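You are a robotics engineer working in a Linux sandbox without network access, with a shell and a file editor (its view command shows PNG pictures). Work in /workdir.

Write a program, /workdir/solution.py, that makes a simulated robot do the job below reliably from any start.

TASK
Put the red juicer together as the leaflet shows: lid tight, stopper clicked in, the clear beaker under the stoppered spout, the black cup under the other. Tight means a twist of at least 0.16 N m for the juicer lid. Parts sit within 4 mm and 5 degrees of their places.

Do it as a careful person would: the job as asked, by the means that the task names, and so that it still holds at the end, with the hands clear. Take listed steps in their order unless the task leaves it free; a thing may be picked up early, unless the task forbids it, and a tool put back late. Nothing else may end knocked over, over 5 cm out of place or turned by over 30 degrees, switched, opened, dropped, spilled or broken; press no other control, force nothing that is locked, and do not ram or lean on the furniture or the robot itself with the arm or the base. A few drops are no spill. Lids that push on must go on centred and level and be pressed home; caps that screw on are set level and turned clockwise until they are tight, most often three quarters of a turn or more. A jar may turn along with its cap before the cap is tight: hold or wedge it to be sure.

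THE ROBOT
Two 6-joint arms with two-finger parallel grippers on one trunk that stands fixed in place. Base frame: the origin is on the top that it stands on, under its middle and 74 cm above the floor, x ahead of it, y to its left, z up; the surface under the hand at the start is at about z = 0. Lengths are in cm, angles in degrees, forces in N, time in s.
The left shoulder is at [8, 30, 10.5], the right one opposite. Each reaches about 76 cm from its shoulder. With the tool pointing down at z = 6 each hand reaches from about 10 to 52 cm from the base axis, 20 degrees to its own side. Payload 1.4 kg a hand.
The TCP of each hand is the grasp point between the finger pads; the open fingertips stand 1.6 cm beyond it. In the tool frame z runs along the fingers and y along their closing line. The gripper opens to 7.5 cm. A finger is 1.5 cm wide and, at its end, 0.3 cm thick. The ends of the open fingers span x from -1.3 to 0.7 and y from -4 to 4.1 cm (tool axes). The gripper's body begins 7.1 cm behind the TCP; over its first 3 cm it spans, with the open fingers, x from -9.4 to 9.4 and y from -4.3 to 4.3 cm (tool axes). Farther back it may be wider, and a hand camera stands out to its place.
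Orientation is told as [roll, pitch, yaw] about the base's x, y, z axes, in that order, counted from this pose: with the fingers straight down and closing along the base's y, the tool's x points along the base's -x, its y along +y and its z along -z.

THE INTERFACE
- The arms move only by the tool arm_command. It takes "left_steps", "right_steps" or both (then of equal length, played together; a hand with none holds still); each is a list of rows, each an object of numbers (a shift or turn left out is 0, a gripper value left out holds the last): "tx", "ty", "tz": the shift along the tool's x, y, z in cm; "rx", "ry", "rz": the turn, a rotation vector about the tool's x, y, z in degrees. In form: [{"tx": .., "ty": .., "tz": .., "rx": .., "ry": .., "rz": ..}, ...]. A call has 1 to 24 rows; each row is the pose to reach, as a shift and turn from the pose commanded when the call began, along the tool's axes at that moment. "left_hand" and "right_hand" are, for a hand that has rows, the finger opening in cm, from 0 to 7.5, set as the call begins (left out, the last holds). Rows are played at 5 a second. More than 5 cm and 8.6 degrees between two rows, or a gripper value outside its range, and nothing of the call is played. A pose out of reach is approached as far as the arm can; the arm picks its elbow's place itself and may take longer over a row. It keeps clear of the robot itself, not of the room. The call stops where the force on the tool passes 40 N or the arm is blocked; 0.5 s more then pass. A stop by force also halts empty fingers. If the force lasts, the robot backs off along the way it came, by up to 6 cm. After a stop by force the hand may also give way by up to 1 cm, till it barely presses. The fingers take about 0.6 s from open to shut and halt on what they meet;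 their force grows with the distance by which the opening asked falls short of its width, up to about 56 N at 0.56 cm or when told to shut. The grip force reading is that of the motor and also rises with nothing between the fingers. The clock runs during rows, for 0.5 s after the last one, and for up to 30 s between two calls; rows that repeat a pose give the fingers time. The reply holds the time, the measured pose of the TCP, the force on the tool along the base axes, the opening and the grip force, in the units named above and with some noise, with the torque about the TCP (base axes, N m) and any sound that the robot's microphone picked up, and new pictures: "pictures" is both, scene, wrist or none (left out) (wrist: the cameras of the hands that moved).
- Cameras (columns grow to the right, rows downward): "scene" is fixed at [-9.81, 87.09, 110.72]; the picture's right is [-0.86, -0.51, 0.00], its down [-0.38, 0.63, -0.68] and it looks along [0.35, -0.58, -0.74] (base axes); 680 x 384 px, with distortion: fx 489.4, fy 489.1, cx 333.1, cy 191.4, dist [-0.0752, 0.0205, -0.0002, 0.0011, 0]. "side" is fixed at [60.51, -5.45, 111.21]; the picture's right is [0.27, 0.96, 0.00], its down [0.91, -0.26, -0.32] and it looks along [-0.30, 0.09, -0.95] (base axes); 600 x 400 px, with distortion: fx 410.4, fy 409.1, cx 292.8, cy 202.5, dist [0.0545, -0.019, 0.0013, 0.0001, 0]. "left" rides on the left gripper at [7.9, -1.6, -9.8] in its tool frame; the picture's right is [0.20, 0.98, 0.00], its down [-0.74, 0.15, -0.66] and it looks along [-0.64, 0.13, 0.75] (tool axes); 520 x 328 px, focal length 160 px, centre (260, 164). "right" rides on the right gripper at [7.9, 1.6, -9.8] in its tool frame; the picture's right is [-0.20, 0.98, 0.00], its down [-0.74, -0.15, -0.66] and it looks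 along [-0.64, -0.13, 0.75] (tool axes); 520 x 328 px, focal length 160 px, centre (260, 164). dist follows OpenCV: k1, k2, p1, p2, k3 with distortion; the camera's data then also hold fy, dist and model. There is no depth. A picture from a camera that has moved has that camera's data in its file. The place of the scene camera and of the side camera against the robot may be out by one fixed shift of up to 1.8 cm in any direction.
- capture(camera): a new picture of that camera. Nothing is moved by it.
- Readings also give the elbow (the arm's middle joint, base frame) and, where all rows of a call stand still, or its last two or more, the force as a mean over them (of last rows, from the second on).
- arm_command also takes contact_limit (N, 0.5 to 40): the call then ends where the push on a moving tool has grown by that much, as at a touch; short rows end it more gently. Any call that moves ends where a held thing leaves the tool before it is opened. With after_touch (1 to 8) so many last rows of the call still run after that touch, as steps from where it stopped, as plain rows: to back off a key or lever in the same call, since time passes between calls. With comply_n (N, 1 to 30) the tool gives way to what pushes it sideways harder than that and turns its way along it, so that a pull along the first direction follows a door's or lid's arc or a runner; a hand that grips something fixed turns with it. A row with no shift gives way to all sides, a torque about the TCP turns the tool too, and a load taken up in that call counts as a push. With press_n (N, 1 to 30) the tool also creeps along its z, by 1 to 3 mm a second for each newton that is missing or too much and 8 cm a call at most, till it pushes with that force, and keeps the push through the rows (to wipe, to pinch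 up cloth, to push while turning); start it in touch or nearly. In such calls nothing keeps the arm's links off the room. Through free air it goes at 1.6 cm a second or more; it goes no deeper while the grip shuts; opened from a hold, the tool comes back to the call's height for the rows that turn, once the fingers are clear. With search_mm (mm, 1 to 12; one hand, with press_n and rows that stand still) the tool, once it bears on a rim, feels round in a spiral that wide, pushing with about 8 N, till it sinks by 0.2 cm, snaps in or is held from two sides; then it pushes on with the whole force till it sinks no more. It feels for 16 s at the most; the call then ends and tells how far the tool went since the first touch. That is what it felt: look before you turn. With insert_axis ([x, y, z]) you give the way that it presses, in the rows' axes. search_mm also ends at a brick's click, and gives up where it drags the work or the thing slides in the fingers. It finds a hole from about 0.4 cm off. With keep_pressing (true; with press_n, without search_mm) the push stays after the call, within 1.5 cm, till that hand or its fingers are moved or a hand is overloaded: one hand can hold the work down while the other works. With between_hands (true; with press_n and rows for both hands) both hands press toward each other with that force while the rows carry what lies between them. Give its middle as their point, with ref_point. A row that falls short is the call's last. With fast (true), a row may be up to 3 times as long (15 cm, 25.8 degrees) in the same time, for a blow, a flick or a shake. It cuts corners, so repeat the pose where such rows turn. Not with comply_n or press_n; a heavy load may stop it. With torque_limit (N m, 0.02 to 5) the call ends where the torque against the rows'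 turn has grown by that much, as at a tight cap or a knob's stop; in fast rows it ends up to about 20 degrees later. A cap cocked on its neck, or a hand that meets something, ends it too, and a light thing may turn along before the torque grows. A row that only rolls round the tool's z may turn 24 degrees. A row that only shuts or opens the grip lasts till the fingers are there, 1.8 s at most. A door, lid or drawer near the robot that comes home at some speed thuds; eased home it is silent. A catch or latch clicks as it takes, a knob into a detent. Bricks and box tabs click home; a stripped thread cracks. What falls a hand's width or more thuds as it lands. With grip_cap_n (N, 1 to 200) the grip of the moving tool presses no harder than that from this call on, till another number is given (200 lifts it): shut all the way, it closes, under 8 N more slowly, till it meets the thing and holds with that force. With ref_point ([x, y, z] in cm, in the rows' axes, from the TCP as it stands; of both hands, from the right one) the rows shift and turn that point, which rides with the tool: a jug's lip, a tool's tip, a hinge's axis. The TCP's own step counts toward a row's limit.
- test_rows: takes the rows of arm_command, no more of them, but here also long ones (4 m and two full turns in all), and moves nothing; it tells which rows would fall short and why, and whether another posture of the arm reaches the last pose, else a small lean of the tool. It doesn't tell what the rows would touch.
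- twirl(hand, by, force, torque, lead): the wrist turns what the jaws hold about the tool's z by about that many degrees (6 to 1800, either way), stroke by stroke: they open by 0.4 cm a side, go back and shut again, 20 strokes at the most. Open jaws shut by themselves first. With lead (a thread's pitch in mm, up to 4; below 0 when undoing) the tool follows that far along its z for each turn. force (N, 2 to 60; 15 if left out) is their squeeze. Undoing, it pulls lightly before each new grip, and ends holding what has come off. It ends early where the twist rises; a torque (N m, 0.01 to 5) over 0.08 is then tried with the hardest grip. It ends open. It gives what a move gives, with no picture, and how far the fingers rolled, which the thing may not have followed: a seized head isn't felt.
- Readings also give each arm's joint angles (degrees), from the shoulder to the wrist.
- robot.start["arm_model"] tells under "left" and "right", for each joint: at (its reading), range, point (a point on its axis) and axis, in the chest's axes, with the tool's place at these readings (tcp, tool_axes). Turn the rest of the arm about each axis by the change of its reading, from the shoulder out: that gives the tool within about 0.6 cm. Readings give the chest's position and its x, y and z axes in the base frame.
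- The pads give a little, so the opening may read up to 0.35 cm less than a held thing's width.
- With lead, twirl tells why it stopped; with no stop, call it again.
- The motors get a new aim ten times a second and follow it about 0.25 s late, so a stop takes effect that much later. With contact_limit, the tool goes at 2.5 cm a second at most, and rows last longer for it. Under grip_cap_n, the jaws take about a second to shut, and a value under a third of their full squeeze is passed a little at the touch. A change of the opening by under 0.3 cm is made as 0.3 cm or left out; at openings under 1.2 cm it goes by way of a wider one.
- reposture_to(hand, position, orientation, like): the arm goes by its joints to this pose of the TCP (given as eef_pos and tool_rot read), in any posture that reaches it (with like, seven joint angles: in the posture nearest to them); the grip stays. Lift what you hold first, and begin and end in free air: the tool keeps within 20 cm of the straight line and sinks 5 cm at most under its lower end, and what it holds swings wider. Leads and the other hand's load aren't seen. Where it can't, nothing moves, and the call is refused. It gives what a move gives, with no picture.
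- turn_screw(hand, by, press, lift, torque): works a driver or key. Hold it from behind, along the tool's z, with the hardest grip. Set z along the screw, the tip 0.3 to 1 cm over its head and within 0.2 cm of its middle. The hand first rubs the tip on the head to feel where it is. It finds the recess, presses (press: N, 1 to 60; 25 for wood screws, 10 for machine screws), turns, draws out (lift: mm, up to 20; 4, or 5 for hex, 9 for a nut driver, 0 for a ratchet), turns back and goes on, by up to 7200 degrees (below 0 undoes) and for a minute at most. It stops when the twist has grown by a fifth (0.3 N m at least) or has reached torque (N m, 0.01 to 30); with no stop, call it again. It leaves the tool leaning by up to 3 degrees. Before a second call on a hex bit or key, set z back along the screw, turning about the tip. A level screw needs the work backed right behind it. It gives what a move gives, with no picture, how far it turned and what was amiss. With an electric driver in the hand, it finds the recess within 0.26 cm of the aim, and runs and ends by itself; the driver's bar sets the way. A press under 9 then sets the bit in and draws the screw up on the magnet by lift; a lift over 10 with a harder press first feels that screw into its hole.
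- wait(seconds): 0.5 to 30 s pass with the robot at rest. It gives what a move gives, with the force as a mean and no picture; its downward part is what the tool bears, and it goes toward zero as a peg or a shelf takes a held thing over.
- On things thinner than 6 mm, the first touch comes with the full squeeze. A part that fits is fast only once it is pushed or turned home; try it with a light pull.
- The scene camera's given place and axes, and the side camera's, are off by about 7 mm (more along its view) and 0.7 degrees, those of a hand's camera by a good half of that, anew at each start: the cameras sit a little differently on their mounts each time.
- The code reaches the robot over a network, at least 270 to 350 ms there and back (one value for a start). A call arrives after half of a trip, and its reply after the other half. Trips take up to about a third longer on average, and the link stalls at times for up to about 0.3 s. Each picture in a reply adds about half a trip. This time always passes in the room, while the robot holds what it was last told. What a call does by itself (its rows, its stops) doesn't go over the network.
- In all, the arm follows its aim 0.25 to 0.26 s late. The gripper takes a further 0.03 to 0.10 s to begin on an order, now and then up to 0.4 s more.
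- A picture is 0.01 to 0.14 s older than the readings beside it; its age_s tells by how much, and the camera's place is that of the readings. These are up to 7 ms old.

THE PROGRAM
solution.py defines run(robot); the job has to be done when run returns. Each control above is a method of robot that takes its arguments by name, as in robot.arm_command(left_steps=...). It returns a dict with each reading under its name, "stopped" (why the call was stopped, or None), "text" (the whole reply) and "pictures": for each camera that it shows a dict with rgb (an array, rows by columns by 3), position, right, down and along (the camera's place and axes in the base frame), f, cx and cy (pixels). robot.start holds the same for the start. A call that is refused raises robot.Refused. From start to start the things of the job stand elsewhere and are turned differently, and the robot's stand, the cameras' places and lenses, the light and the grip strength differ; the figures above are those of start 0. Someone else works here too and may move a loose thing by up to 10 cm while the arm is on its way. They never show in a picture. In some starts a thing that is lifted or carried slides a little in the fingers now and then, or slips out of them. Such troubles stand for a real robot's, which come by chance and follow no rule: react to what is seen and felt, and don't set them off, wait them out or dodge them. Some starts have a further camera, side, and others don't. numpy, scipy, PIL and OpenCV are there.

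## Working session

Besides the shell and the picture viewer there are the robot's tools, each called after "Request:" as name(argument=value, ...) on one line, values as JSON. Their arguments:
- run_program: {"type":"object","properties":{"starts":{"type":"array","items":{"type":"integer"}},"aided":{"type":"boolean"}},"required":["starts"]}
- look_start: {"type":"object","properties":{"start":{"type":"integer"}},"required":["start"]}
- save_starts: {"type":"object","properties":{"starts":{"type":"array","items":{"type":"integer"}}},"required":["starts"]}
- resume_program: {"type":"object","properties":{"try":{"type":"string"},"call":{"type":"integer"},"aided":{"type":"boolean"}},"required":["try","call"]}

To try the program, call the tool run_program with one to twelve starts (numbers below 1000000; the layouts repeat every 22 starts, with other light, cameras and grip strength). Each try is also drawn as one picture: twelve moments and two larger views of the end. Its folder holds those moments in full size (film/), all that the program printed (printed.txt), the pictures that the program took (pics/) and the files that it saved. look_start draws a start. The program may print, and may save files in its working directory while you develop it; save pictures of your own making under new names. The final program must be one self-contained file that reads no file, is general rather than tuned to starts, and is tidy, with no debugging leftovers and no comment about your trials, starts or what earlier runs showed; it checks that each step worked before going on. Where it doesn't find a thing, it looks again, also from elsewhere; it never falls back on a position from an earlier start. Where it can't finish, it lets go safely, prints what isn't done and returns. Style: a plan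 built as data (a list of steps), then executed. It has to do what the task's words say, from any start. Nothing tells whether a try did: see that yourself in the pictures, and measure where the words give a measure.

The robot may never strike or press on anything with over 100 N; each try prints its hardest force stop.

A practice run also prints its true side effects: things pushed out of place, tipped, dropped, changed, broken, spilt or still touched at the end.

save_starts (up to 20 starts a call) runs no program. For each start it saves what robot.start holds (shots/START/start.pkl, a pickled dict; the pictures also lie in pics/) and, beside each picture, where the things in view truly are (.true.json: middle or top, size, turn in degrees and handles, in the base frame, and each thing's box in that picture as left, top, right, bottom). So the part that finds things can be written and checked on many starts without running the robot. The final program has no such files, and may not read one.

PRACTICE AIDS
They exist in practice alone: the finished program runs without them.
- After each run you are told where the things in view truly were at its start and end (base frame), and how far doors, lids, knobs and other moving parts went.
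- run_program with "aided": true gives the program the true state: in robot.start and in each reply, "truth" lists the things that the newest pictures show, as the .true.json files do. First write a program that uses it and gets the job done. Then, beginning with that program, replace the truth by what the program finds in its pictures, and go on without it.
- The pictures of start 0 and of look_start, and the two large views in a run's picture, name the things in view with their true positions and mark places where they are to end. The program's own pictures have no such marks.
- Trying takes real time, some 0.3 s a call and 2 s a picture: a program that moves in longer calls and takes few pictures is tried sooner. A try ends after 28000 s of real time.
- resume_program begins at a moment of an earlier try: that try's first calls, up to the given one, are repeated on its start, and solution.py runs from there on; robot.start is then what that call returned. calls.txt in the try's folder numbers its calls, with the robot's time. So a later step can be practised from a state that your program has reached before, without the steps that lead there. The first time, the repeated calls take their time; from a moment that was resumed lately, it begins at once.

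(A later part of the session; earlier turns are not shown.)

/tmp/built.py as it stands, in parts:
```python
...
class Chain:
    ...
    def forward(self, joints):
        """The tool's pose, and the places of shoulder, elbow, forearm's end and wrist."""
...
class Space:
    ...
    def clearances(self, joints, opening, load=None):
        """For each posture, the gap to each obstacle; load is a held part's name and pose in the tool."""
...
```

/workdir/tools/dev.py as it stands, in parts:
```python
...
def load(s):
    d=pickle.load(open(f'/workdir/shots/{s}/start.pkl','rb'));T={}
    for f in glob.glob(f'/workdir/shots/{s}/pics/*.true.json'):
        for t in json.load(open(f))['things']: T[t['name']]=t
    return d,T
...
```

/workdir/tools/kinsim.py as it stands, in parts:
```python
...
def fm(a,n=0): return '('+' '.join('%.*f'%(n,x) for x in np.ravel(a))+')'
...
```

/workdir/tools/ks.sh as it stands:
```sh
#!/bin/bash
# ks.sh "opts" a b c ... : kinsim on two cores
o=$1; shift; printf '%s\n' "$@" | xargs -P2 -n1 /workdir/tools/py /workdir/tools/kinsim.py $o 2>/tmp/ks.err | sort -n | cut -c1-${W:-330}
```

```bash
cd /workdir && cat src/finding.py src/planning.py
```

```text
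from scipy import ndimage
from vision import *
# --- cut ---

# ----------------------------------------------------------------------------------------
# Searching the whole table for a part.
# ----------------------------------------------------------------------------------------

PITCH = 0.6
GRID = np.stack(np.meshgrid(np.arange(0, 66, PITCH), np.arange(-88, 88, PITCH), 0, indexing="ij"), axis=-1)[:, :, 0]
WITHIN_REACH = np.hypot(GRID[..., 0] - 8, np.abs(GRID[..., 1]) - 30) < 63


def resemblance(colours, paints):
    """How well colours match paints, from 0 to 1."""
    expected, shading, tinge = (np.float32([getattr(paint, field) for paint in paints])
                                for field in ("colour", "shading", "tinge"))
    seen, known = (np.maximum(values @ np.float32([1, 1, 1]) / 3, 0.08)[..., None] for values in (colours, expected))
    hues = (colours - seen) / seen - (expected - known) / known
    return np.exp(-0.5 * ((np.log(seen / known)[..., 0] / shading) ** 2 + np.square(hues).sum(-1) / (2 * tinge ** 2)))


@dataclass
class Template:
    """How a part's round pieces look from its +x side, in an order that lets the first few points stand for all."""
    edges: np.ndarray
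    tangents: np.ndarray
    faint: np.ndarray
    patches: np.ndarray
    paints: list

    def match(self, picture, frames, scales, count):
        """For each pose: how much it looks like the part, and which share of the part can be seen."""
        edges, patches = self.edges[:count], self.patches[:count // 2]
        pixels = picture.project(np.vstack([edges, edges + 0.05 * self.tangents[:count], patches]), frames)[0]
        pixels, ahead, spots = np.split(pixels, [len(edges), 2 * len(edges)], axis=1)
        misses = picture.off_edge(pixels, (ahead - pixels)[..., ::-1] * np.float32([-1, 1]), self.faint[:count])
        hues = resemblance(picture.image[picture.indices(spots)], self.paints[:count // 2])
        shown, bare = picture.covers(pixels), picture.covers(spots)
        outline = (np.exp(-misses / (0.8 + 0.3 * scales[:, None])) * shown).sum(1) / (shown.sum(1) + count / 24)
        return outline * np.sqrt((hues * bare).sum(1) / (bare.sum(1) + count / 48)), shown.mean(1)


def scattered(points, count):
    """Indices of points, each as far as can be from those before it."""
    chosen, room = [0], np.inf
    while len(chosen) < min(count, len(points)):
        room = np.minimum(room, np.linalg.norm(points - points[chosen[-1]], axis=1))
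        chosen.append(room.argmax())
    return np.array(chosen)


@cache
def template(name, elevation):
    axes = euler("y", -elevation) @ np.array([(0, 0, -1), (1, 0, 0), (0, -1, 0)])
    blank = dict(rgb=np.full((200, 200, 3), 200), f=350, cx=100, cy=100)
    camera = Frame(Belief(), None, pose(PARTS[name].middle - 55 * axes[:, 2], axes), np.zeros(6))
    picture, scene = Picture(blank, camera), {name: np.eye(4)}
    outline = Outline.of_part(picture, scene, name, 1.5, round_only=True)
    rims = picture.project(outline.points)[0]
    faint = outline.contrasts[:, 2] < 0.2
    edges = np.flatnonzero(~faint | (faint.mean() > 0.9))
    edges = edges[scattered(rims[edges], 48)]
    patches, paints = zip(*((point, solid.paint) for solid in PARTS[name].solids if solid.round
                            for point in thinned(solid.surface(0.3), 0.4)))
    pixels = picture.project(patches)[0]
    colours = shade(scene, picture.eye[:3, 3], picture.rays(pixels))
    own = np.array([np.abs(colour - paint.colour).max() < 0.05 if paint.opacity == 1 else colour.min() > 0.62
                    for colour, paint in zip(colours, paints)])
    depth = cKDTree(rims).query(pixels)[0] * own
    inside = np.flatnonzero(depth > min(4, np.percentile(depth[own], 70)))
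    inside = inside[scattered(pixels[inside], 24)]
    return Template(outline.points[edges], outline.tangents[edges], faint[edges],
                    np.array(patches)[inside], [paints[index] for index in inside])


def evidence(picture, name):
    """For each place on the grid, how much it looks like the part, and how well it can be seen."""
    likeness, weights = np.zeros((2, *WITHIN_REACH.shape))
    toward = picture.eye[:3, 3] - GRID - PARTS[name].middle
    scales = picture.focal / np.linalg.norm(toward, axis=-1)
    elevations = 10 * np.round(np.degrees(np.arcsin(unit(toward)[..., 2])) / 10)
    pixels, depths = picture.project(GRID + PARTS[name].middle)
    open_places = WITHIN_REACH & (depths > 8) & (pixels > 0).all(-1) & (pixels < picture.size).all(-1) & (elevations > 10)
    for count in (10, 48):
        for elevation in np.unique(elevations[open_places]):
            group = open_places & (elevations == elevation)
            frames = standing(*GRID[group].T, np.degrees(np.arctan2(toward[group, 1], toward[group, 0])))
            likeness[group], weights[group] = template(name, elevation).match(picture, frames, scales[group], count)
        open_places &= likeness > max(0.08, np.percentile(likeness, 96))
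        likeness[~open_places] = 0
    return likeness, weights ** 2 * np.minimum(scales / 4, 1.3)


def yaw_merits(picture, name, place, yaws):
    """For each yaw, how well the pieces that stick out of a part's round body show where they should."""
    solids = PARTS[name].solids
    points, paints = zip(*((point, solid.paint) for solid in solids if not solid.round
                           for point in thinned(solid.surface(0.5), 1.2)))
    pixels = picture.project(points, standing(*place, yaws))[0]
    rays = picture.rays(pixels.reshape(-1, 2))
    clear = np.all([np.isinf(solid.hits(picture.eye[:3, 3] - place, rays)).all(1)
                    for solid in solids if solid.round and solid.paint.opacity == 1], axis=0)
    matches = resemblance(picture.image[picture.indices(pixels)], paints) - 0.3
    return (matches * (picture.covers(pixels) & clear.reshape(matches.shape))).mean(1)


def candidates(pictures, name, last_seen=None):
    """Yield the likeliest poses of a part on the table, best first, each with its merit."""
    likeness, weights = np.swapaxes([evidence(picture, name) for picture in pictures], 0, 1)
    votes, reaches = likeness * weights, [int(1.8 * picture.slack() / PITCH + 0.5) for picture in pictures]
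    pooled = [sum(ndimage.maximum_filter(layer, 2 * reach + 1) for layer, reach in zip(layers, reaches))
              for layers in (votes, weights)]
    merits, yaws = pooled[0] / (pooled[1] + 0.5), np.arange(0, PARTS[name].period or 1, 5)
    if last_seen is not None:
        yaws = yaws + yaw_of(last_seen)
        merits *= np.interp(np.linalg.norm(GRID - last_seen[:3, 3] * (1, 1, 0), axis=-1), (12, 35), (1, 0.5))
    while merits.max() > 0:
        peak = GRID.reshape(-1, 3)[merits.argmax()]
        steps = np.abs(GRID - peak).max(-1) / PITCH
        nearby = np.array([np.where(steps < reach + 0.5, layer, 0).ravel() for layer, reach in zip(votes, reaches)])
        places, shares = GRID.reshape(-1, 3)[nearby.argmax(1)], nearby.max(1)
        turns = sum(share * yaw_merits(picture, name, place, yaws)
                    for picture, place, share in zip(pictures, places, shares) if share > 0 and len(yaws) > 1)
        yield standing(*places[np.argmax(shares / (np.array(reaches) + 2))], yaws[np.argmax(turns)]), merits.max()
        merits[steps * PITCH < 4] = 0


def clutter_points(pictures, scene):
    """Points of whatever else stands on the table: pictures show them as filled, and none as empty."""
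    points = np.stack(np.meshgrid(np.arange(4, 74, 1.5), np.arange(-90, 90, 1.5), np.arange(1, 28, 2.0)), axis=-1)
    filled, empty = np.zeros((2, *points.shape[:-1]))
    for picture in (picture.without(scene) for picture in pictures):
        slope = np.hypot(*picture.gradient())
        plain = cv2.medianBlur(np.uint8((slope < 0.025) & (resemblance(picture.image, [TABLE]) > 0.1)), 3)
        (pixels, depths), seen = picture.project(points), picture.shows(points)
        room = cv2.distanceTransform(plain, cv2.DIST_L2, 3)[picture.indices(pixels)] * depths / picture.focal
        empty += seen & (room > 0.2 + picture.slack())
        filled += seen & (room < 0.3)
    heights = (points[..., 2] * ((np.cumsum(empty, axis=-1) == 0) & (filled > 1))).max(-1)
    footprints = cKDTree(np.vstack([apply(frame, PARTS[name].skin)[:, :2] for name, frame in scene.items()]))
    apart = footprints.query(points[..., 0, :2])[0]
    solid = (apart > 2) & (heights > 0) & (filled[..., :2].sum(-1) > 2)
    cores = solid & (apart > 4) & (ndimage.convolve(np.int_(solid), np.ones((3, 3), int)) > 2)
    solid &= ndimage.binary_dilation(cores, np.ones((3, 3)))
    heights = (apart > 2) * ndimage.grey_closing(solid * heights, 7)
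    return points[points[..., 2] <= heights[..., None]]
from functools import cache, partial
from itertools import pairwise, product
from scipy.sparse.csgraph import dijkstra
from scipy.spatial.distance import cdist
from kinematics import *
# --- cut ---

# ----------------------------------------------------------------------------------------
# Free space, paths and the choice of grips.
# ----------------------------------------------------------------------------------------

FAR = 3.0                           # clearances are told up to here
HEADINGS = np.arange(0, 360, 10.0)
TILTS = np.arange(10, 81, 5.0)
DETOURS = ((0, 5), (0, 12), (0, 20), (6, 1), (6, 8))        # so far back along the fingers, and so far up
SIDESTEPS = np.array(list(product((0, -1, 1), repeat=3)))


class Failure(Exception):
    """A step did not work out."""


def gaps(tree, points, radii):
    return tree.query(points, eps=0.05, distance_upper_bound=FAR + radii.max())[0] - radii


def cramp(rooms):
    """A cost that grows as the gaps to the obstacles close."""
    return (1.5 / np.maximum(rooms + 0.1, 0.1) - 1.5 / (FAR + 0.1)).sum(-1)


class Route:
    """The search for a way between two postures that keeps a margin, or as much room as there is near its ends."""

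    def __init__(self, chain, clearances, ends, margin):
        self.chain, self.clearances, self.ends, self.margin = chain, clearances, np.array(ends), margin
        self.tools, self.rooms = chain.forward(self.ends)[0], clearances(self.ends)
        self.leeway = min(3, chain.leeway(self.ends).min() - 1)

    def free(self, postures):
        away = cdist(self.chain.forward(postures)[0][:, :3, 3], self.tools[:, :3, 3])
        needed = np.minimum(self.margin, (self.rooms - 0.25 + 0.15 * away[..., None]).min(1))
        return (self.clearances(postures) > needed).all(1) & (self.chain.leeway(postures) > self.leeway)

    def passable(self, a, b):
        postures = np.linspace(a, b, int(np.abs(a - b).max() / 2) + 9)[1:-1]
        return all(self.free(postures[first::7]).all() for first in (3, 0, 6, 1, 5, 2, 4))

    def over_the_top(self):
        """The shortest way through a few postures above the ends, or None; legs are only tried when needed."""
        drawn = [shifted(self.tools @ pose(-back * UP), rise * UP) for back, rise in DETOURS]
        folded = [self.ends + (0, -lift, bend, 0, 0, 0) for lift, bend in ((12, 0), (25, 0), (25, 15), (40, 15))]
        raised = [self.ends * (1, 0, 0, 0, 1, 1) + (0, *angles, 0, 0) for angles in ((-40, 105, 60), (-25, 75, 65))]
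        nodes = np.vstack([*self.chain.solve(np.array(drawn)), *folded, *raised])
        nodes = np.vstack([self.ends, nodes[self.free(nodes)]])
        lengths, passable = cdist(nodes, nodes) ** 1.1 + 30, cache(lambda a, b: self.passable(nodes[a], nodes[b]))
        while (before := dijkstra(lengths, indices=1, return_predecessors=True)[1])[0] >= 0:
            way = [0]
            while way[-1] != 1:
                way.append(before[way[-1]])
            blocked = next((leg for leg in pairwise(way) if not passable(*leg)), None)
            if blocked is None:
                return list(nodes[way])
            lengths[blocked] = lengths[blocked[::-1]] = 0
        return None

    def extend(self, tree, target):
        """Add to a tree of ways the one that gets as near to a posture as it can; returns whether it got there."""
        way = tree[np.linalg.norm([way[-1] - target for way in tree], axis=1).argmin()]
        postures, count = np.linspace(way[-1], target, int(np.abs(way[-1] - target).max() / 1.5) + 3)[1:], 0
        while count < len(postures) and (free := self.free(postures[count:count + 6])).all():
            count += 6
        count += free.argmin()
        if count >= len(postures):
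            tree.append([*way, target])
        elif count > 1:
            tree.append([*way, postures[count - 2]])
        return count >= len(postures)

    def by_exploring(self, rounds=250):
        """Grow a tree of ways from each end until the two meet; returns the straightened way, or None."""
        trees, random = [[[end]] for end in self.ends], np.random.default_rng(0)
        for own, other in [trees, trees[::-1]] * rounds:
            self.extend(own, own[random.integers(len(own))][-1] + random.normal(size=6) * random.uniform(3, 30))
            if self.extend(other, own[-1][-1]):
                way, rest = [self.ends[0]], trees[0][-1][1:] + trees[1][-1][-2::-1]
                while rest:
                    skip = next((k for k in range(len(rest) - 1, 0, -1) if self.passable(way[-1], rest[k])), 0)
                    way, rest = way + [rest[skip]], rest[skip + 1:]
                return way
        return None


class Space:
    """What one arm has to keep clear of: the table, parts, clutter, the mast and the other arm."""

    def __init__(self, chain, parts, clutter, other_arm, mishaps):
        self.chain, self.parts, self.clutter, self.mishaps = chain, parts, clutter, mishaps
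        self.robot = np.vstack([MAST_SPHERES + (0, 0, 0, 1), other_arm + (0, 0, 0, 3)])

    def gaps_to_things(self, spheres):
        """For each set of spheres, its narrowest gap to the clutter and to each part."""
        points, radii = spheres[..., :3], spheres[..., 3]
        rooms = [gaps(self.clutter, points, radii + 1.2).min(-1)]
        for name, frame in self.parts.items():
            part, local, room = PARTS[name], apply(inverse(frame), points), np.full(radii.shape, FAR)
            near = ((np.hypot(local[..., 0], local[..., 1]) < part.radius + FAR + radii)
                    & (np.abs(local[..., 2] - part.height / 2) < part.height / 2 + FAR + radii))
            if near.any():
                room[near] = gaps(part.tree, local[near], radii[near])
            rooms.append(room.min(-1))
        return np.minimum(np.stack(rooms, axis=-1), FAR)

    def clearances(self, joints, opening, load=None):
        """For each posture, the gap to each obstacle; load is a held part's name and pose in the tool."""
        tools = self.chain.forward(joints)[0]
        hand = self.chain.hand_spheres(tools, opening)
        if load:
            skin = apply(load[1], PARTS[load[0]].skin)
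            hand = np.concatenate([hand, carried(tools, np.insert(skin, 3, 0.4, axis=1))], axis=1)
        spheres = np.concatenate([hand, self.chain.link_spheres(joints)], axis=1)
        rooms = [(spheres[..., 2] - spheres[..., 3]).min(1)]
        for mine, theirs in ((spheres, self.robot), (hand, self.chain.column + (0, 0, 0, 1.6))):
            flat = mine.reshape(-1, 4)
            apart = (cdist(flat[:, :3], theirs[:, :3]) - theirs[:, 3]).min(1) - flat[:, 3]
            rooms.append(apart.reshape(len(mine), -1).min(1))
        return np.c_[np.minimum(np.transpose(rooms), FAR), self.gaps_to_things(spheres)]

    def strain(self, tools, opening, least=0.2, load=None):
        """How cramped each series of tool poses is for the arm; infinite where it cannot be played."""
        joints = self.chain.solve(tools)
        leeway = self.chain.leeway(joints).min(1)
        cost = np.where(leeway > 4, (np.maximum(30 - leeway, 0) / 12) ** 2, np.inf)
        for mishap in self.mishaps:
            apart = ((tools - mishap)[..., :3, :] * (3, 3, 3, 0.25)) ** 2
            cost += 5 * np.exp(-apart.sum((-1, -2)).min(1) / 2)
        rooms = np.full((len(tools), len(self.parts) + 4), FAR)
        for postures in np.swapaxes(joints, 0, 1):
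            live = np.isfinite(cost) & (rooms.min(1) > least)
            if live.any():
                rooms[live] = np.minimum(rooms[live], self.clearances(postures[live], opening, load))
        return np.where(rooms.min(1) > least, cost + cramp(rooms), np.inf)

    def escape(self, posture, clearances):
        """Postures that lead in small steps from a cramped one to where there is more room."""
        steps, shifts = [posture], np.outer((0.5, 1), SIDESTEPS).reshape(2, -1, 3)
        for _ in range(12):
            options = self.chain.solve(shifted(self.chain.forward(steps[-1])[0], shifts))
            halfway, whole = (cramp(clearances(postures)) for postures in options)
            cost = halfway + whole + np.maximum(12 - self.chain.leeway(options[1]), 0)
            if cost.min() > cost[0] - 0.03:
                break
            steps.append(options[1, cost.argmin()])
        return steps

    def path(self, start, goal, opening, load=None):
        """Postures that lead from start to goal along straight lines of the joints, or None."""
        clearances = partial(self.clearances, opening=opening, load=load)
        for margin in (2.9, 1.7):
            if way := Route(self.chain, clearances, (start, goal), margin).over_the_top():
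                return way
        first, last = self.escape(start, clearances), self.escape(goal, clearances)
        for margin in (1.7, 0.9, 0.4):
            route = Route(self.chain, clearances, (first[-1], last[-1]), margin)
            if way := route.over_the_top() or route.by_exploring():
                return [*first[:-1], *way, *last[-2::-1]]
        return None

    def strains(self, name, frame, way, opening, least):
        """The strain of each grip on a part that moves from a pose along a straight way."""
        result = np.full(awkwardness(name).shape, np.inf)
        usable = np.broadcast_to(np.isfinite(awkwardness(name)).any(-1, keepdims=True), result.shape)
        tools = shifted(frame @ grips(name)[usable][:, None], np.linspace(0, 1, 3)[:, None] * way)
        result[usable] = self.strain(tools, opening, least)
        return result


@cache
def grips(name):
    """Tool poses on a part, by tilt, side of the rim and heading."""
    return np.array([PARTS[name].grip.poses(HEADINGS, tilt) for tilt in TILTS]).reshape(len(TILTS), -1, len(HEADINGS), 4, 4)


@cache
def awkwardness(name):
    """A cost for each grip: infinite where the open hand would meet the part itself or the table under it."""
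    part = PARTS[name]
    finger = FINGER_SPHERES + (0, part.grip.opening / 2, 0, 0)
    camera = np.c_[HAND_CAMERA * [(1, 1, 1), (1, -1, 1)], (2.1, 2.1)]
    spheres = carried(grips(name), np.vstack([finger, finger * (1, -1, 1, 1), PALM_SPHERES, camera]))
    room = np.minimum(gaps(part.tree, spheres[..., :3], spheres[..., 3]).min(-1), 0.6)
    above_table = (spheres[..., 2] - spheres[..., 3]).min(-1)
    return np.where((room > 0.05) & (above_table > 0.5), 5 * (0.6 - room) + TILTS[:, None, None] / 40, np.inf)


def turned(strains, degrees):
    """The strains of the same grips once the part is turned about its axis."""
    return np.roll(strains, -round(degrees / HEADINGS[1]), axis=-1)


def fitting_turns(name):
    """The turns about its own axis that leave a part as it was."""
    return np.arange(0, 360, PARTS[name].period or HEADINGS[1])


def best_grip(name, pickings, placings=None):
    """Of strains by hand for taking and for leaving a part: the least sum, its hand and its grip."""
    options = []
    for hand, picking in pickings.items():
        placing = np.min([turned(placings[hand], turn) for turn in fitting_turns(name)], axis=0) if placings else 0
        total = picking + placing + awkwardness(name)
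        options.append((total.min(), hand, grips(name)[np.unravel_index(total.argmin(), total.shape)]))
    return min(options, key=lambda option: option[0])
```

```bash
cd /workdir && cat src/belief.py; sed -n '/STEP 11/,/STEP 12/p' runs/029_start78/dev.txt | grep -v "^  L.*[0-9]$" | cut -c1-170 | head -24; sed -n '/STEP 11/,/STEP 12/p' runs/029_start78/dev.txt | grep "^  L" | cut -c1-110 | sed -n 6,14p
```

```text
import copy
from scipy.linalg import block_diag
from planning import *
# --- cut ---

# ----------------------------------------------------------------------------------------
# What is known of every pose, as one Kalman filter.  The arms' readings are off by some
# degrees, so their errors are estimated along with the cameras' mounts and the parts' places.
# ----------------------------------------------------------------------------------------

STANDING = (1, 1, 0.01, 0.01, 0.01, 1)      # scales the doubt about a thing that rests on the table
PINCHED = (1, 0.6, 1, 0.7, 1, 0.7)          # and about one between the fingers, in the tool's axes


class Belief:
    """The joint covariance of small corrections to all its members."""

    def __init__(self):
        self.members, self.covariance = [], np.zeros((0, 0))

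    def enrol(self, member, deviations):
        member.slots = np.arange(len(deviations)) + len(self.covariance)
        self.members.append(member)
        self.covariance = block_diag(self.covariance, np.diag(deviations ** 2))

    def loosen(self, slots, deviations, kept=1.0, basis=np.eye(6)):
        """Keep only a share of what is known about some corrections, and add fresh doubt."""
        self.covariance[slots] *= kept
        self.covariance[:, slots] *= kept
        self.covariance[np.ix_(slots, slots)] += basis * np.square(deviations) @ basis.T

    def bears_out(self, guess):
        """Call a function that tests a guess; where it returns false, all that it has changed is forgotten."""
        members, covariance = list(self.members), self.covariance.copy()
        states = [dict(vars(member)) for member in members]
        if guess():
            return True
        self.members, self.covariance = members, covariance
        for member, state in zip(members, states):
            vars(member).update(state)
        return False

    def doubt(self, jacobian):
        return jacobian @ self.covariance @ jacobian.T

    def update(self, jacobian, prior, twist, posterior=None):
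        """Take in that a twist with the prior covariance came out as given, with the posterior."""
        gain = self.covariance @ jacobian.T @ np.linalg.inv(prior)
        for member in self.members:
            member.correct(gain[member.slots] @ twist)
        if posterior is not None:
            self.covariance -= gain @ (prior - posterior) @ gain.T
            self.covariance = (self.covariance + self.covariance.T) / 2


class Frame:
    """An uncertain pose that rides on a parent: a tool, another frame, or None for the room."""

    def __init__(self, belief, parent, local, deviations):
        self.belief, self.parent, self.local = belief, parent, local
        belief.enrol(self, deviations)

    @property
    def pose(self):
        return self.parent.pose @ self.local if self.parent else self.local

    def jacobian(self):
        """How the corrections move this frame, as twists about the room's origin."""
        result = self.parent.jacobian() if self.parent else np.zeros((6, len(self.belief.covariance)))
        result[:, self.slots] = adjoint(self.pose)
        return result

    def correct(self, change):
        self.local = twisted(self.local, change)

    def reset(self, parent, local, deviations):
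        self.parent, self.local = parent, local
        self.belief.loosen(self.slots, deviations, kept=0)

    def loosen(self, deviations):
        """Allow for a small move: a held thing swings about the fingers, one on the table stays upright."""
        if isinstance(self.parent, Tool):
            self.belief.loosen(self.slots, deviations * PINCHED, basis=adjoint(inverse(self.local)))
        else:
            self.belief.loosen(self.slots, deviations * (1 if self.parent else STANDING))

    def rides_on(self, frames):
        return self in frames or (isinstance(self.parent, Frame) and self.parent.rides_on(frames))

    def ride_on(self, parent):
        """Change the parent, keeping the pose and all that is known about it."""
        rows, covariance = relative_jacobian(self, parent), self.belief.covariance
        self.parent, self.local = parent, inverse(parent.pose) @ self.pose if parent else self.pose
        covariance[self.slots] = rows @ covariance
        covariance[:, self.slots] = covariance @ rows.T

    def frozen(self):
        """A frame that stays where this one is now, and shares its doubt."""
        twin = Frame(self.belief, self, np.eye(4), np.zeros(6))
        twin.ride_on(None)
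        return twin

    def doubt(self, observer=None):
        """The covariance of this frame's twist against an observer, or against the room."""
        return self.belief.doubt(relative_jacobian(self, observer))


class Tool:
    """Where a tool truly is, given where its motors say that it is."""
    OFFSETS, STAND, PLAY = slice(0, 6), slice(6, 12), slice(12, 18)
    SAG = np.radians([0, 0, 0, 0.6, 0.9, 0.64])       # for each N m of load
    PLAY_SPREAD = spreads(0.1, 0.25)                    # what the model misses; it fades with travel

    def __init__(self, belief, chain, reading):
        self.belief, self.chain, self.reading = belief, chain, reading
        self.errors = np.r_[np.zeros(6), 0, 0, -0.5, 0, np.radians(-0.9), 0, np.zeros(6)]
        belief.enrol(self, np.r_[np.radians([0.4, 0.5, 0.5, 3, 1.5, 2]), spreads((1.2, 0.8, 0.8), (0.3, 0.5, 0.01)),
                                 self.PLAY_SPREAD])

    @property
    def pose(self):
        return self.truly(self.reading)

    def posture(self, reading):
        """The true joint angles, and the pose of the arm's stand against its nominal place."""
        joints, foot = self.chain.solve(reading), pose(self.chain.foot)
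        stand = twisted(foot, self.errors[self.STAND]) @ inverse(foot)
        return joints + np.degrees(self.errors[self.OFFSETS] + self.SAG * self.chain.wrist_loads(joints)), stand

    def truly(self, reading):
        joints, stand = self.posture(reading)
        return twisted(stand @ self.chain.forward(joints)[0], self.errors[self.PLAY])

    def reading_for(self, target):
        """The reading at which the tool truly has the target pose."""
        reading = self.chain.forward(self.true_chain().solve(target) - np.degrees(self.errors[self.OFFSETS]))[0]
        for _ in range(3):
            reading = reading @ inverse(self.truly(reading)) @ target
        return reading

    def true_chain(self):
        """The arm's chain with its foot and joint limits where they truly are."""
        chain = copy.copy(self.chain)
        chain.foot = chain.foot + self.errors[self.STAND][:3]
        chain.limits = chain.limits + np.degrees(self.errors[self.OFFSETS])[:, None]
        return chain

    def jacobian(self):
        joints, stand = self.posture(self.reading)
        points, axes = self.chain.axes(joints)
        result = np.zeros((6, len(self.belief.covariance)))
        result[:, self.slots] = np.hstack([adjoint(stand) @ np.vstack([np.cross(points, axes).T, axes.T]),
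                                           adjoint(stand @ pose(self.chain.foot)), adjoint(self.pose)])
        return result

    def correct(self, change):
        self.errors = self.errors + change

    def moved_to(self, reading):
        kept = np.exp(-np.linalg.norm(twist_between(self.reading, reading) / spreads(25, 60)))
        self.errors[self.PLAY] *= kept
        self.belief.loosen(self.slots[self.PLAY], self.PLAY_SPREAD * np.sqrt(1 - kept ** 2), kept)
        self.reading = reading


def relative_jacobian(frame, observer):
    """How the corrections move a frame against an observer, as twists in its own axes."""
    return adjoint(inverse(frame.pose)) @ (frame.jacobian() - (observer.jacobian() if observer else 0))
STEP 11 stand beaker call 312 sim615 real1264 cpu46
 transfer #313 beaker left tilt45 from (24 37 0) to base
  squeeze #323 beaker 0.48
  grasp left closing (-0.9 0.5) at (-25.9 -8.6) tilt45
  lower #333 h0.04 floor-2.0 off (0.35 -0.00) F (-4 -0 2)
   aim_again #339 h0.25
  locate #354 beaker
  L65 #357 
  find #357 beaker True (43.7 27.3)
Could not stand the beaker under the stoppered spout: the beaker does not show where it was set down.
 let_go #357
 transfer #358 beaker left tilt45 from (44 27 -0) to base
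  squeeze #364 beaker 0.55
  grasp left closing (-0.9 0.5) at (-14.2 9.8) tilt45
  escape #367 3
  escape #367 5
  lower #376 h0.13 floor-2.0 off (0.53 0.04) F (-1 -0 2)
   aim_again #381 h0.49
  measured #396 bea true(-10.6 0.1 0.0) t0 err(-0.0 -0.4 0.0) t0 est (0.22 -0.27) baseyaw-0.0
  nudge #396 beaker (0.00 0.00)
  squeeze #404 beaker 0.55
  grasp left closing (-1.0 0.2) at (-14.1 0.5) tilt50
  measured #425 bea true(-10.6 0.3 0.0) t0 err(-0.3 0.2 0.0) t0 est (0.02 0.47) baseyaw0.1
  nudge #425 beaker (-0.00 -0.14)
  L62 #336 bas60 dru83 bea61 lid65 wip31 str15 hop85 aug25 | bea true(-10.8 0.3 0.1) t1 err(-0.0 0.0 0.1) t1
  L63 #343 bas71 dru66 lid77 wip45 bea58 hop88 str4 pus48 aug24 sto86
  L64 #346 bas55 dru77 lid62 wip54 str17 cup63 sto54
  L64 #346 bas76 dru72 lid77 hop90 wip30 cup90 str46 pus91 aug44
  L64 #350 bas78 dru80 lid95 wip58 hop94 str32 sto94
  L64 #350 bas71 dru72 lid82 hop90 wip33 cup94 str37 pus89 aug35 sto84
  L64 #354 bas52 dru77 lid68 wip42 cup62 sto55
  L64 #354 bas76 dru72 lid78 hop90 wip29 cup92 str33 pus91 aug44
  L64 #357 bas50 dru86 lid55 wip29 bea15 hop79 str13 sto97
```

```bash
cd /workdir && cat tools/mont.py | head -20; ls runs/029_start72/ | grep ov_ | tail -n 9 | tr '\n' ' '; tools/py - <<'EOF'
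import cv2,numpy as np
d='/workdir/runs/029_start72/'
im=[cv2.resize(cv2.imread(d+'ov_%03d.jpg'%k),(780,492)) for k in (24,26,27,29)]
cv2.imwrite('/workdir/view/a.png',np.vstack([np.hstack(im[:2]),np.hstack(im[2:])]))
EOF
cat tools/np_.py | head -20
```

```text
import sys,cv2,numpy as np
# mont.py out cols scale [r] files...
out,cols,sc=sys.argv[1],int(sys.argv[2]),float(sys.argv[3]);fs=sys.argv[4:];rot=fs[0]=='r'
if rot: fs=fs[1:]
ims=[]
for f in fs:
    im=cv2.imread(f)
    if rot: im=im[::-1,::-1]
    im=cv2.resize(im,None,fx=sc,fy=sc,interpolation=cv2.INTER_CUBIC if sc>1 else cv2.INTER_AREA)
    cv2.putText(im,f.split('/')[-1][:-4],(5,18),0,0.55,(0,255,255),1); ims.append(im)
H=max(i.shape[0] for i in ims);W=max(i.shape[1] for i in ims)
ims=[cv2.copyMakeBorder(i,0,H-i.shape[0],0,W-i.shape[1],0) for i in ims]
while len(ims)%cols: ims.append(np.zeros_like(ims[0]))
cv2.imwrite('/workdir/view/'+out,np.vstack([np.hstack(ims[i:i+cols]) for i in range(0,len(ims),cols)]))
ov_023.jpg ov_024.jpg ov_025.jpg ov_026.jpg ov_027.jpg ov_028.jpg ov_029.jpg ov_030.jpg ov_031.jpg from kinsim import *
for a in sys.argv[1:]:
    sp,(s,g,op,load)=pickle.load(open(a if '/' in a else '/tmp/nopath_%s.pkl'%a,'rb'));names=['table','robot','column','clutter']+list(sp.parts)
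    print(a,'load',load and load[0],'opening %.1f'%op,'base',fm(sp.parts['base'][:2,3]),'%.0f'%yaw_of(sp.parts['base']))
    def show(t,q):
        r=sp.clearances(q[None],op,load)[0];T=sp.chain.forward(q)[0]
        print('  ',t,fm(q),'tcp',fm(T[:3,3]),'tilt%.0f'%(180-tilt_of(T)),'hd%.0f'%np.degrees(np.arctan2(T[1,2],T[0,2])),'lee%.0f'%sp.chain.leeway(q),' '.join('%s%.1f'%(n[:4],x) for n,x in zip(names,r) if x<2.9))
    for t,q in(('start',s),('goal',g)):
        show(t,q);e=sp.escape(q,partial(sp.clearances,opening=op,load=load))
        if len(e)>1: show('  esc%d'%len(e),e[-1])
    t0=time.process_time();r=sp.path(s,g,op,load);print('  path',r and [fm(q) for q in r if 1][:12],'t%.1f'%(time.process_time()-t0))
```

View /workdir/view/a.png

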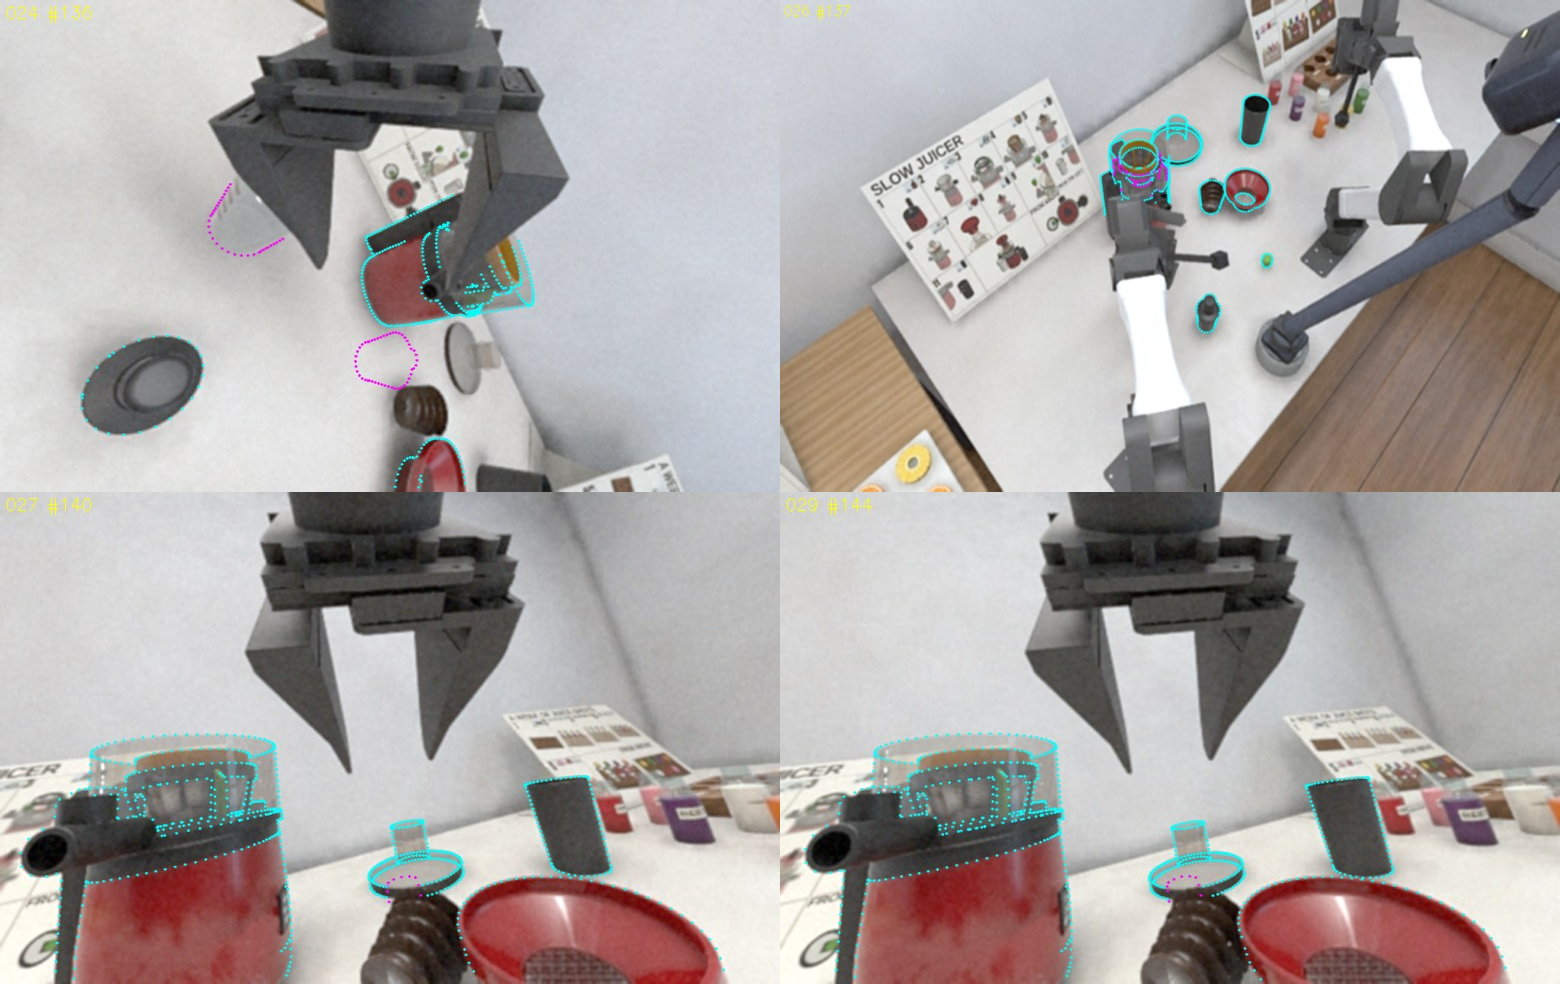

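```bash
cd /workdir && cat tools/kinsim.py; tools/py tools/np_.py runs/029_start72/nopath141.pkl | cut -c1-250; cp -r src /tmp/src_029; (tools/ks.sh '-m 5' $(seq 0 21) > /tmp/ks5.txt 2>&1 &)
```

```text
"""Kinematic play-through of the real job code, with paths: kinsim.py [-v] [-m seed] layout|RUN:step ..."""
import os
for k in('OPENBLAS_NUM_THREADS','OMP_NUM_THREADS'): os.environ[k]='1'
from dev import *
import job,handling,hands,cell as cellmod,io,contextlib,traceback
from job import *
class Proxy: pass
class U(pickle.Unpickler):
    def find_class(s,m,n): return Proxy if n=='Proxy' else super().find_class(m,n)
def layout(k):
    fs=[f for f in sorted(glob.glob('/workdir/runs/02[1-9]_start*/ck1.pkl')+glob.glob('/workdir/runs/0[3-9]*_start*/ck1.pkl')) if int(f.split('start')[1].split('/')[0])%22==k]
    return fs
def loadck(f):
    c=U(open(f,'rb')).load();c.__dict__.setdefault('screwed',0)
    for h in c.hands: h.__dict__.setdefault('mishaps',[])
    P=c.clutter.data;A=np.vstack([h.spheres(mirrored(PARKED,h.side)) for h in c.hands]);c.clutter=cKDTree(P[(cdist(P,A[:,:3])-A[:,3]).min(1)>4.5])
    return c
def fm(a,n=0): return '('+' '.join('%.*f'%(n,x) for x in np.ravel(a))+')'
LOG=[];V=False
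def log(s):
    LOG.append(s)
    if V: print(s,file=sys.stderr,flush=True)
def command(h,readings,origin,opening=None,**o):
    r=h.aim@inverse(origin)@np.array(readings)[-1];h.tool.reading=h.aim=pose(r[:3,3],rotation(turn_of(r)))
    if opening is not None: h.opening=opening
    return False
def fake():
    Hand.command=command
    Cell.look=lambda c,h,n=None:set(c.things);Cell.review=lambda c:None
    def squeeze(h,g,n): h.opening=g.width
    def inspect(c,h,n,gs): c.put(n,*gs[0])
    handling.squeeze=job.squeeze=squeeze;handling.inspect=job.inspect=inspect
    def insert(p): p.hand.glide(p.tool(max(p.floor(),0)*UP))
    Placing.insert=Placing.set_down=insert;job.TOLERANCES=(-1,.3,.3);Cell.measure=lambda c,n:None;Placing.aim_again=lambda p,r:None
    def wind(h): return 1
    job.wind_up=wind
    sf=Hand.set_fingers
    def setf(h,o,force=200):
        sf(h,o,force)
        if o==0: h.opening=4.8;h.sounds='snap'
    Hand.set_fingers=setf
    fo=Hand.follow
    def follow(h,poses,**o):
        fo(h,poses);return 'torque_limit' in o and C.screwed>200
    Hand.follow=follow
    tr=handling.transfer
    def transfer(c,n,h,g,s):
        log('%s:%s%.0f%s'%(n[:3],h.side[0],180-tilt_of(g),'' if s.on else '>'+fm(s.local[:2,3])));tr(c,n,h,g,s)
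    handling.transfer=job.transfer=transfer
    bt=job.best_course
    def best_course(c):
        t0=time.process_time();r=bt(c);log('stay' if r is None else 'move%d%s(t%.0f)'%(sum(wrapped(yaw_of(b)-yaw_of(a)) for a,b in zip(r,r[1:])),fm((r[-1]-r[0])[:2,3]),time.process_time()-t0));return r
    job.best_course=best_course
    pa=Space.path
    def path(sp,*a):
        t0=time.process_time();r=pa(sp,*a);t=time.process_time()-t0
        if r is None: pickle.dump((sp,a),open('/tmp/nopath_%s.pkl'%TAG,'wb'));log('NOPATH')
        elif t>2: log('~%.0f'%t)
        return r
    Space.path=path
def play(c,first=1):
    global C;C=c;LOG.clear();t0=time.process_time();res='ok'
    for k,step in list(enumerate(job.PLAN))[first:]:
        out=io.StringIO();pickle.dump(c,open('/tmp/ks_%s_%d.pkl'%(TAG,k),'wb'))
        with contextlib.redirect_stdout(out): ok=job.carry_out(c,*step)
        for l in dict.fromkeys(out.getvalue().splitlines()): log('['+l.split(': ')[-1]+']')
        if not ok: res='FAIL%d'%k;break
    return '%s t%.0f '%(res,time.process_time()-t0)+' '.join(LOG)
def shake(c,seed):
    """move the base and two parts a little, as another start's estimate or a co-worker would"""
    rng=np.random.default_rng(seed)
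    for n in rng.choice([n for n in c.things if n!='base'],2,replace=False):
        for _ in range(50):
            F=shifted(c.pose_of(n),np.r_[rng.uniform(-7,7,2),0])@standing(yaw=rng.uniform(-20,20));P=apply(F,PARTS[n].skin)
            others=np.vstack([apply(f,PARTS[m].skin) for m,f in c.scene(n).items()]+[c.clutter.data]+[h.tool.chain.column[:,:3]+(5,0,0) for h in c.hands])
            if cKDTree(others[:,:2]).query(P[:,:2])[0].min()>2.5 and 12<F[0,3]<54: c.put(n,None,F,SNUG);break
    c.put('base',None,twisted(c.pose_of('base'),np.r_[rng.normal(size=2)*.3,0,0,0,rng.normal()*.02]),SNUG)
if __name__=='__main__':
    fake();args=sys.argv[1:];seed=None
    if '-v' in args: V=True;args.remove('-v')
    if '-m' in args: i=args.index('-m');seed=int(args[i+1]);del args[i:i+2]
    for a in args:
        TAG=a.replace(':','_').replace('/','')
        try:
            if ':' in a: run,k=a.split(':');c=loadck('/workdir/runs/%s/ck%s.pkl'%(run,k));k=int(k)
            else: fs=layout(int(a));c=loadck(fs[-1] if seed is None else fs[seed%len(fs)]);k=1
            if seed is not None: shake(c,seed*100+int(a))
            print(a,play(c,k),flush=True)
        except Exception: print(a,'CRASH',' '.join(LOG));traceback.print_exc()
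runs/029_start72/nopath141.pkl load None opening 7.5 base (43 -2) -11
   start (-45 -42 123 37 90 0) tcp (25 49 25) tilt62 hd45 lee21 
   goal (58 10 78 57 89 -2) tcp (27 -5 21) tilt35 hd-60 lee26 clut2.1
     esc3 (57 19 62 64 88 -3) tcp (29 -7 23) tilt35 hd-60 lee18 
  path None t13.7
```

```bash
cd /workdir && cat tools/map.py | head -20; cat > /tmp/q.py <<'EOF'
from kinsim import *
sp,(s,g,op,load)=pickle.load(open('runs/029_start72/nopath141.pkl','rb'));names=['table','robot','column','clutter']+list(sp.parts)
q=np.linspace(s,g,14);r=sp.clearances(q,op);T=sp.chain.forward(q)[0]
for a,b,t in zip(q,r,T): print(fm(a),fm(t[:3,3]),' '.join('%s%.1f'%(n[:4],x) for n,x in zip(names,b) if x<2.9))
print(sp.robot.round(0)[::3])
EOF
tools/py /tmp/q.py
```

```text
from harness import *
def cmap(c,out,xr=(0,75),yr=(-75,75),k=7,extra=()):
    im=np.full((int((xr[1]-xr[0])*k),int((yr[1]-yr[0])*k),3),255,np.uint8);P=lambda p:(int((yr[1]-p[1])*k),int((xr[1]-p[0])*k))
    D=c.clutter.data
    for p in D[np.argsort(D[:,2])]: cv2.circle(im,P(p),int(.7*k),(int(max(0,230-p[2]*14)),)*2+(255,),-1)
    for n,F in c.scene().items():
        for p in apply(F,PARTS[n].skin): cv2.circle(im,P(p),1,(200,80,0),-1)
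        cv2.putText(im,n[:3],P(F[:3,3]),0,.45,(0,0,0))
    for t in c.robot.truth.values():
        if t['name'] not in NAMES:
            for x in (-1,1):
                for y in (-1,1): cv2.circle(im,P(apply(standing(*t['centre'][:2],0,t['yaw']),(x*t['size'][0]/2,y*t['size'][1]/2,0))),2,(0,160,0),-1)
    for p in extra: cv2.circle(im,P(p),2,(255,0,255),-1)
    for s in (-30,0,30): cv2.circle(im,P((8 if s else 0,s)),5*k,(90,90,90),1)
    if out: cv2.imwrite('/workdir/view/'+out,im)
    return im
def ck(run,k): return pickle.load(open(glob.glob('/workdir/runs/%s/ck%d.pkl'%(run,k))[0],'rb'))
if __name__=='__main__':
    cv2.imwrite('/workdir/view/map.png',np.vstack([cmap(ck(a.split(':')[0],int(a.split(':')[1])),None,k=6) for a in sys.argv[1:]]))
(-45 -42 123 37 90 0) (25 49 25) 
(-37 -38 119 39 90 0) (28 47 25) 
(-29 -34 116 40 90 -0) (31 44 25) 
(-21 -30 112 42 90 -0) (33 41 25) 
(-13 -26 109 43 90 -0) (36 37 25) clut2.7
(-5 -22 105 45 89 -1) (37 33 25) clut2.0
(2 -18 102 46 89 -1) (39 29 25) clut1.2
(10 -14 98 48 89 -1) (39 24 25) clut0.6
(18 -10 95 49 89 -1) (39 19 24) clut0.2
(26 -6 91 51 89 -1) (38 14 24) clut0.1
(34 -2 88 52 89 -1) (37 9 23) clut0.2
(42 2 84 54 89 -2) (35 4 23) clut0.6
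(50 6 81 55 89 -2) (31 -0 22) clut1.3 drum2.6
(58 10 78 57 89 -2) (27 -5 21) clut2.1
[[  0.   0.   0.   7.]
 [ -1.   0.   9.   4.]
 [ -4.   0.  18.   4.]
 [ -8.   0.  28.   4.]
 [-11.   0.  37.   4.]
 [-11.   0.  45.   6.]
 [-10.   0.  58.   6.]
 [ 24. -46.  31.   9.]
 [ 21. -44.  29.   5.]
 [ 20. -47.  32.   5.]
 [ 23. -44.  32.   5.]
 [ 22. -47.  35.   5.]
 [ 26. -44.  35.   5.]
 [ 17. -39.  36.   6.]
 [ 19. -41.  29.   4.]
 [ 19. -40.  26.   4.]
 [ 18. -39.  24.   4.]
 [ 18. -39.  22.   5.]
 [  1. -24.  22.   8.]
 [ -4. -19.  30.  10.]
 [  4. -27.  35.   8.]
 [ 12. -35.  40.   8.]
 [  6. -30.   6.   8.]
 [  6. -34.  -2.   8.]
 [  6. -22.  -2.   8.]]
```

```bash
cd /workdir && tools/py tools/map.py 029_start72:1 029_start74:1
```

```text
(no output)
```

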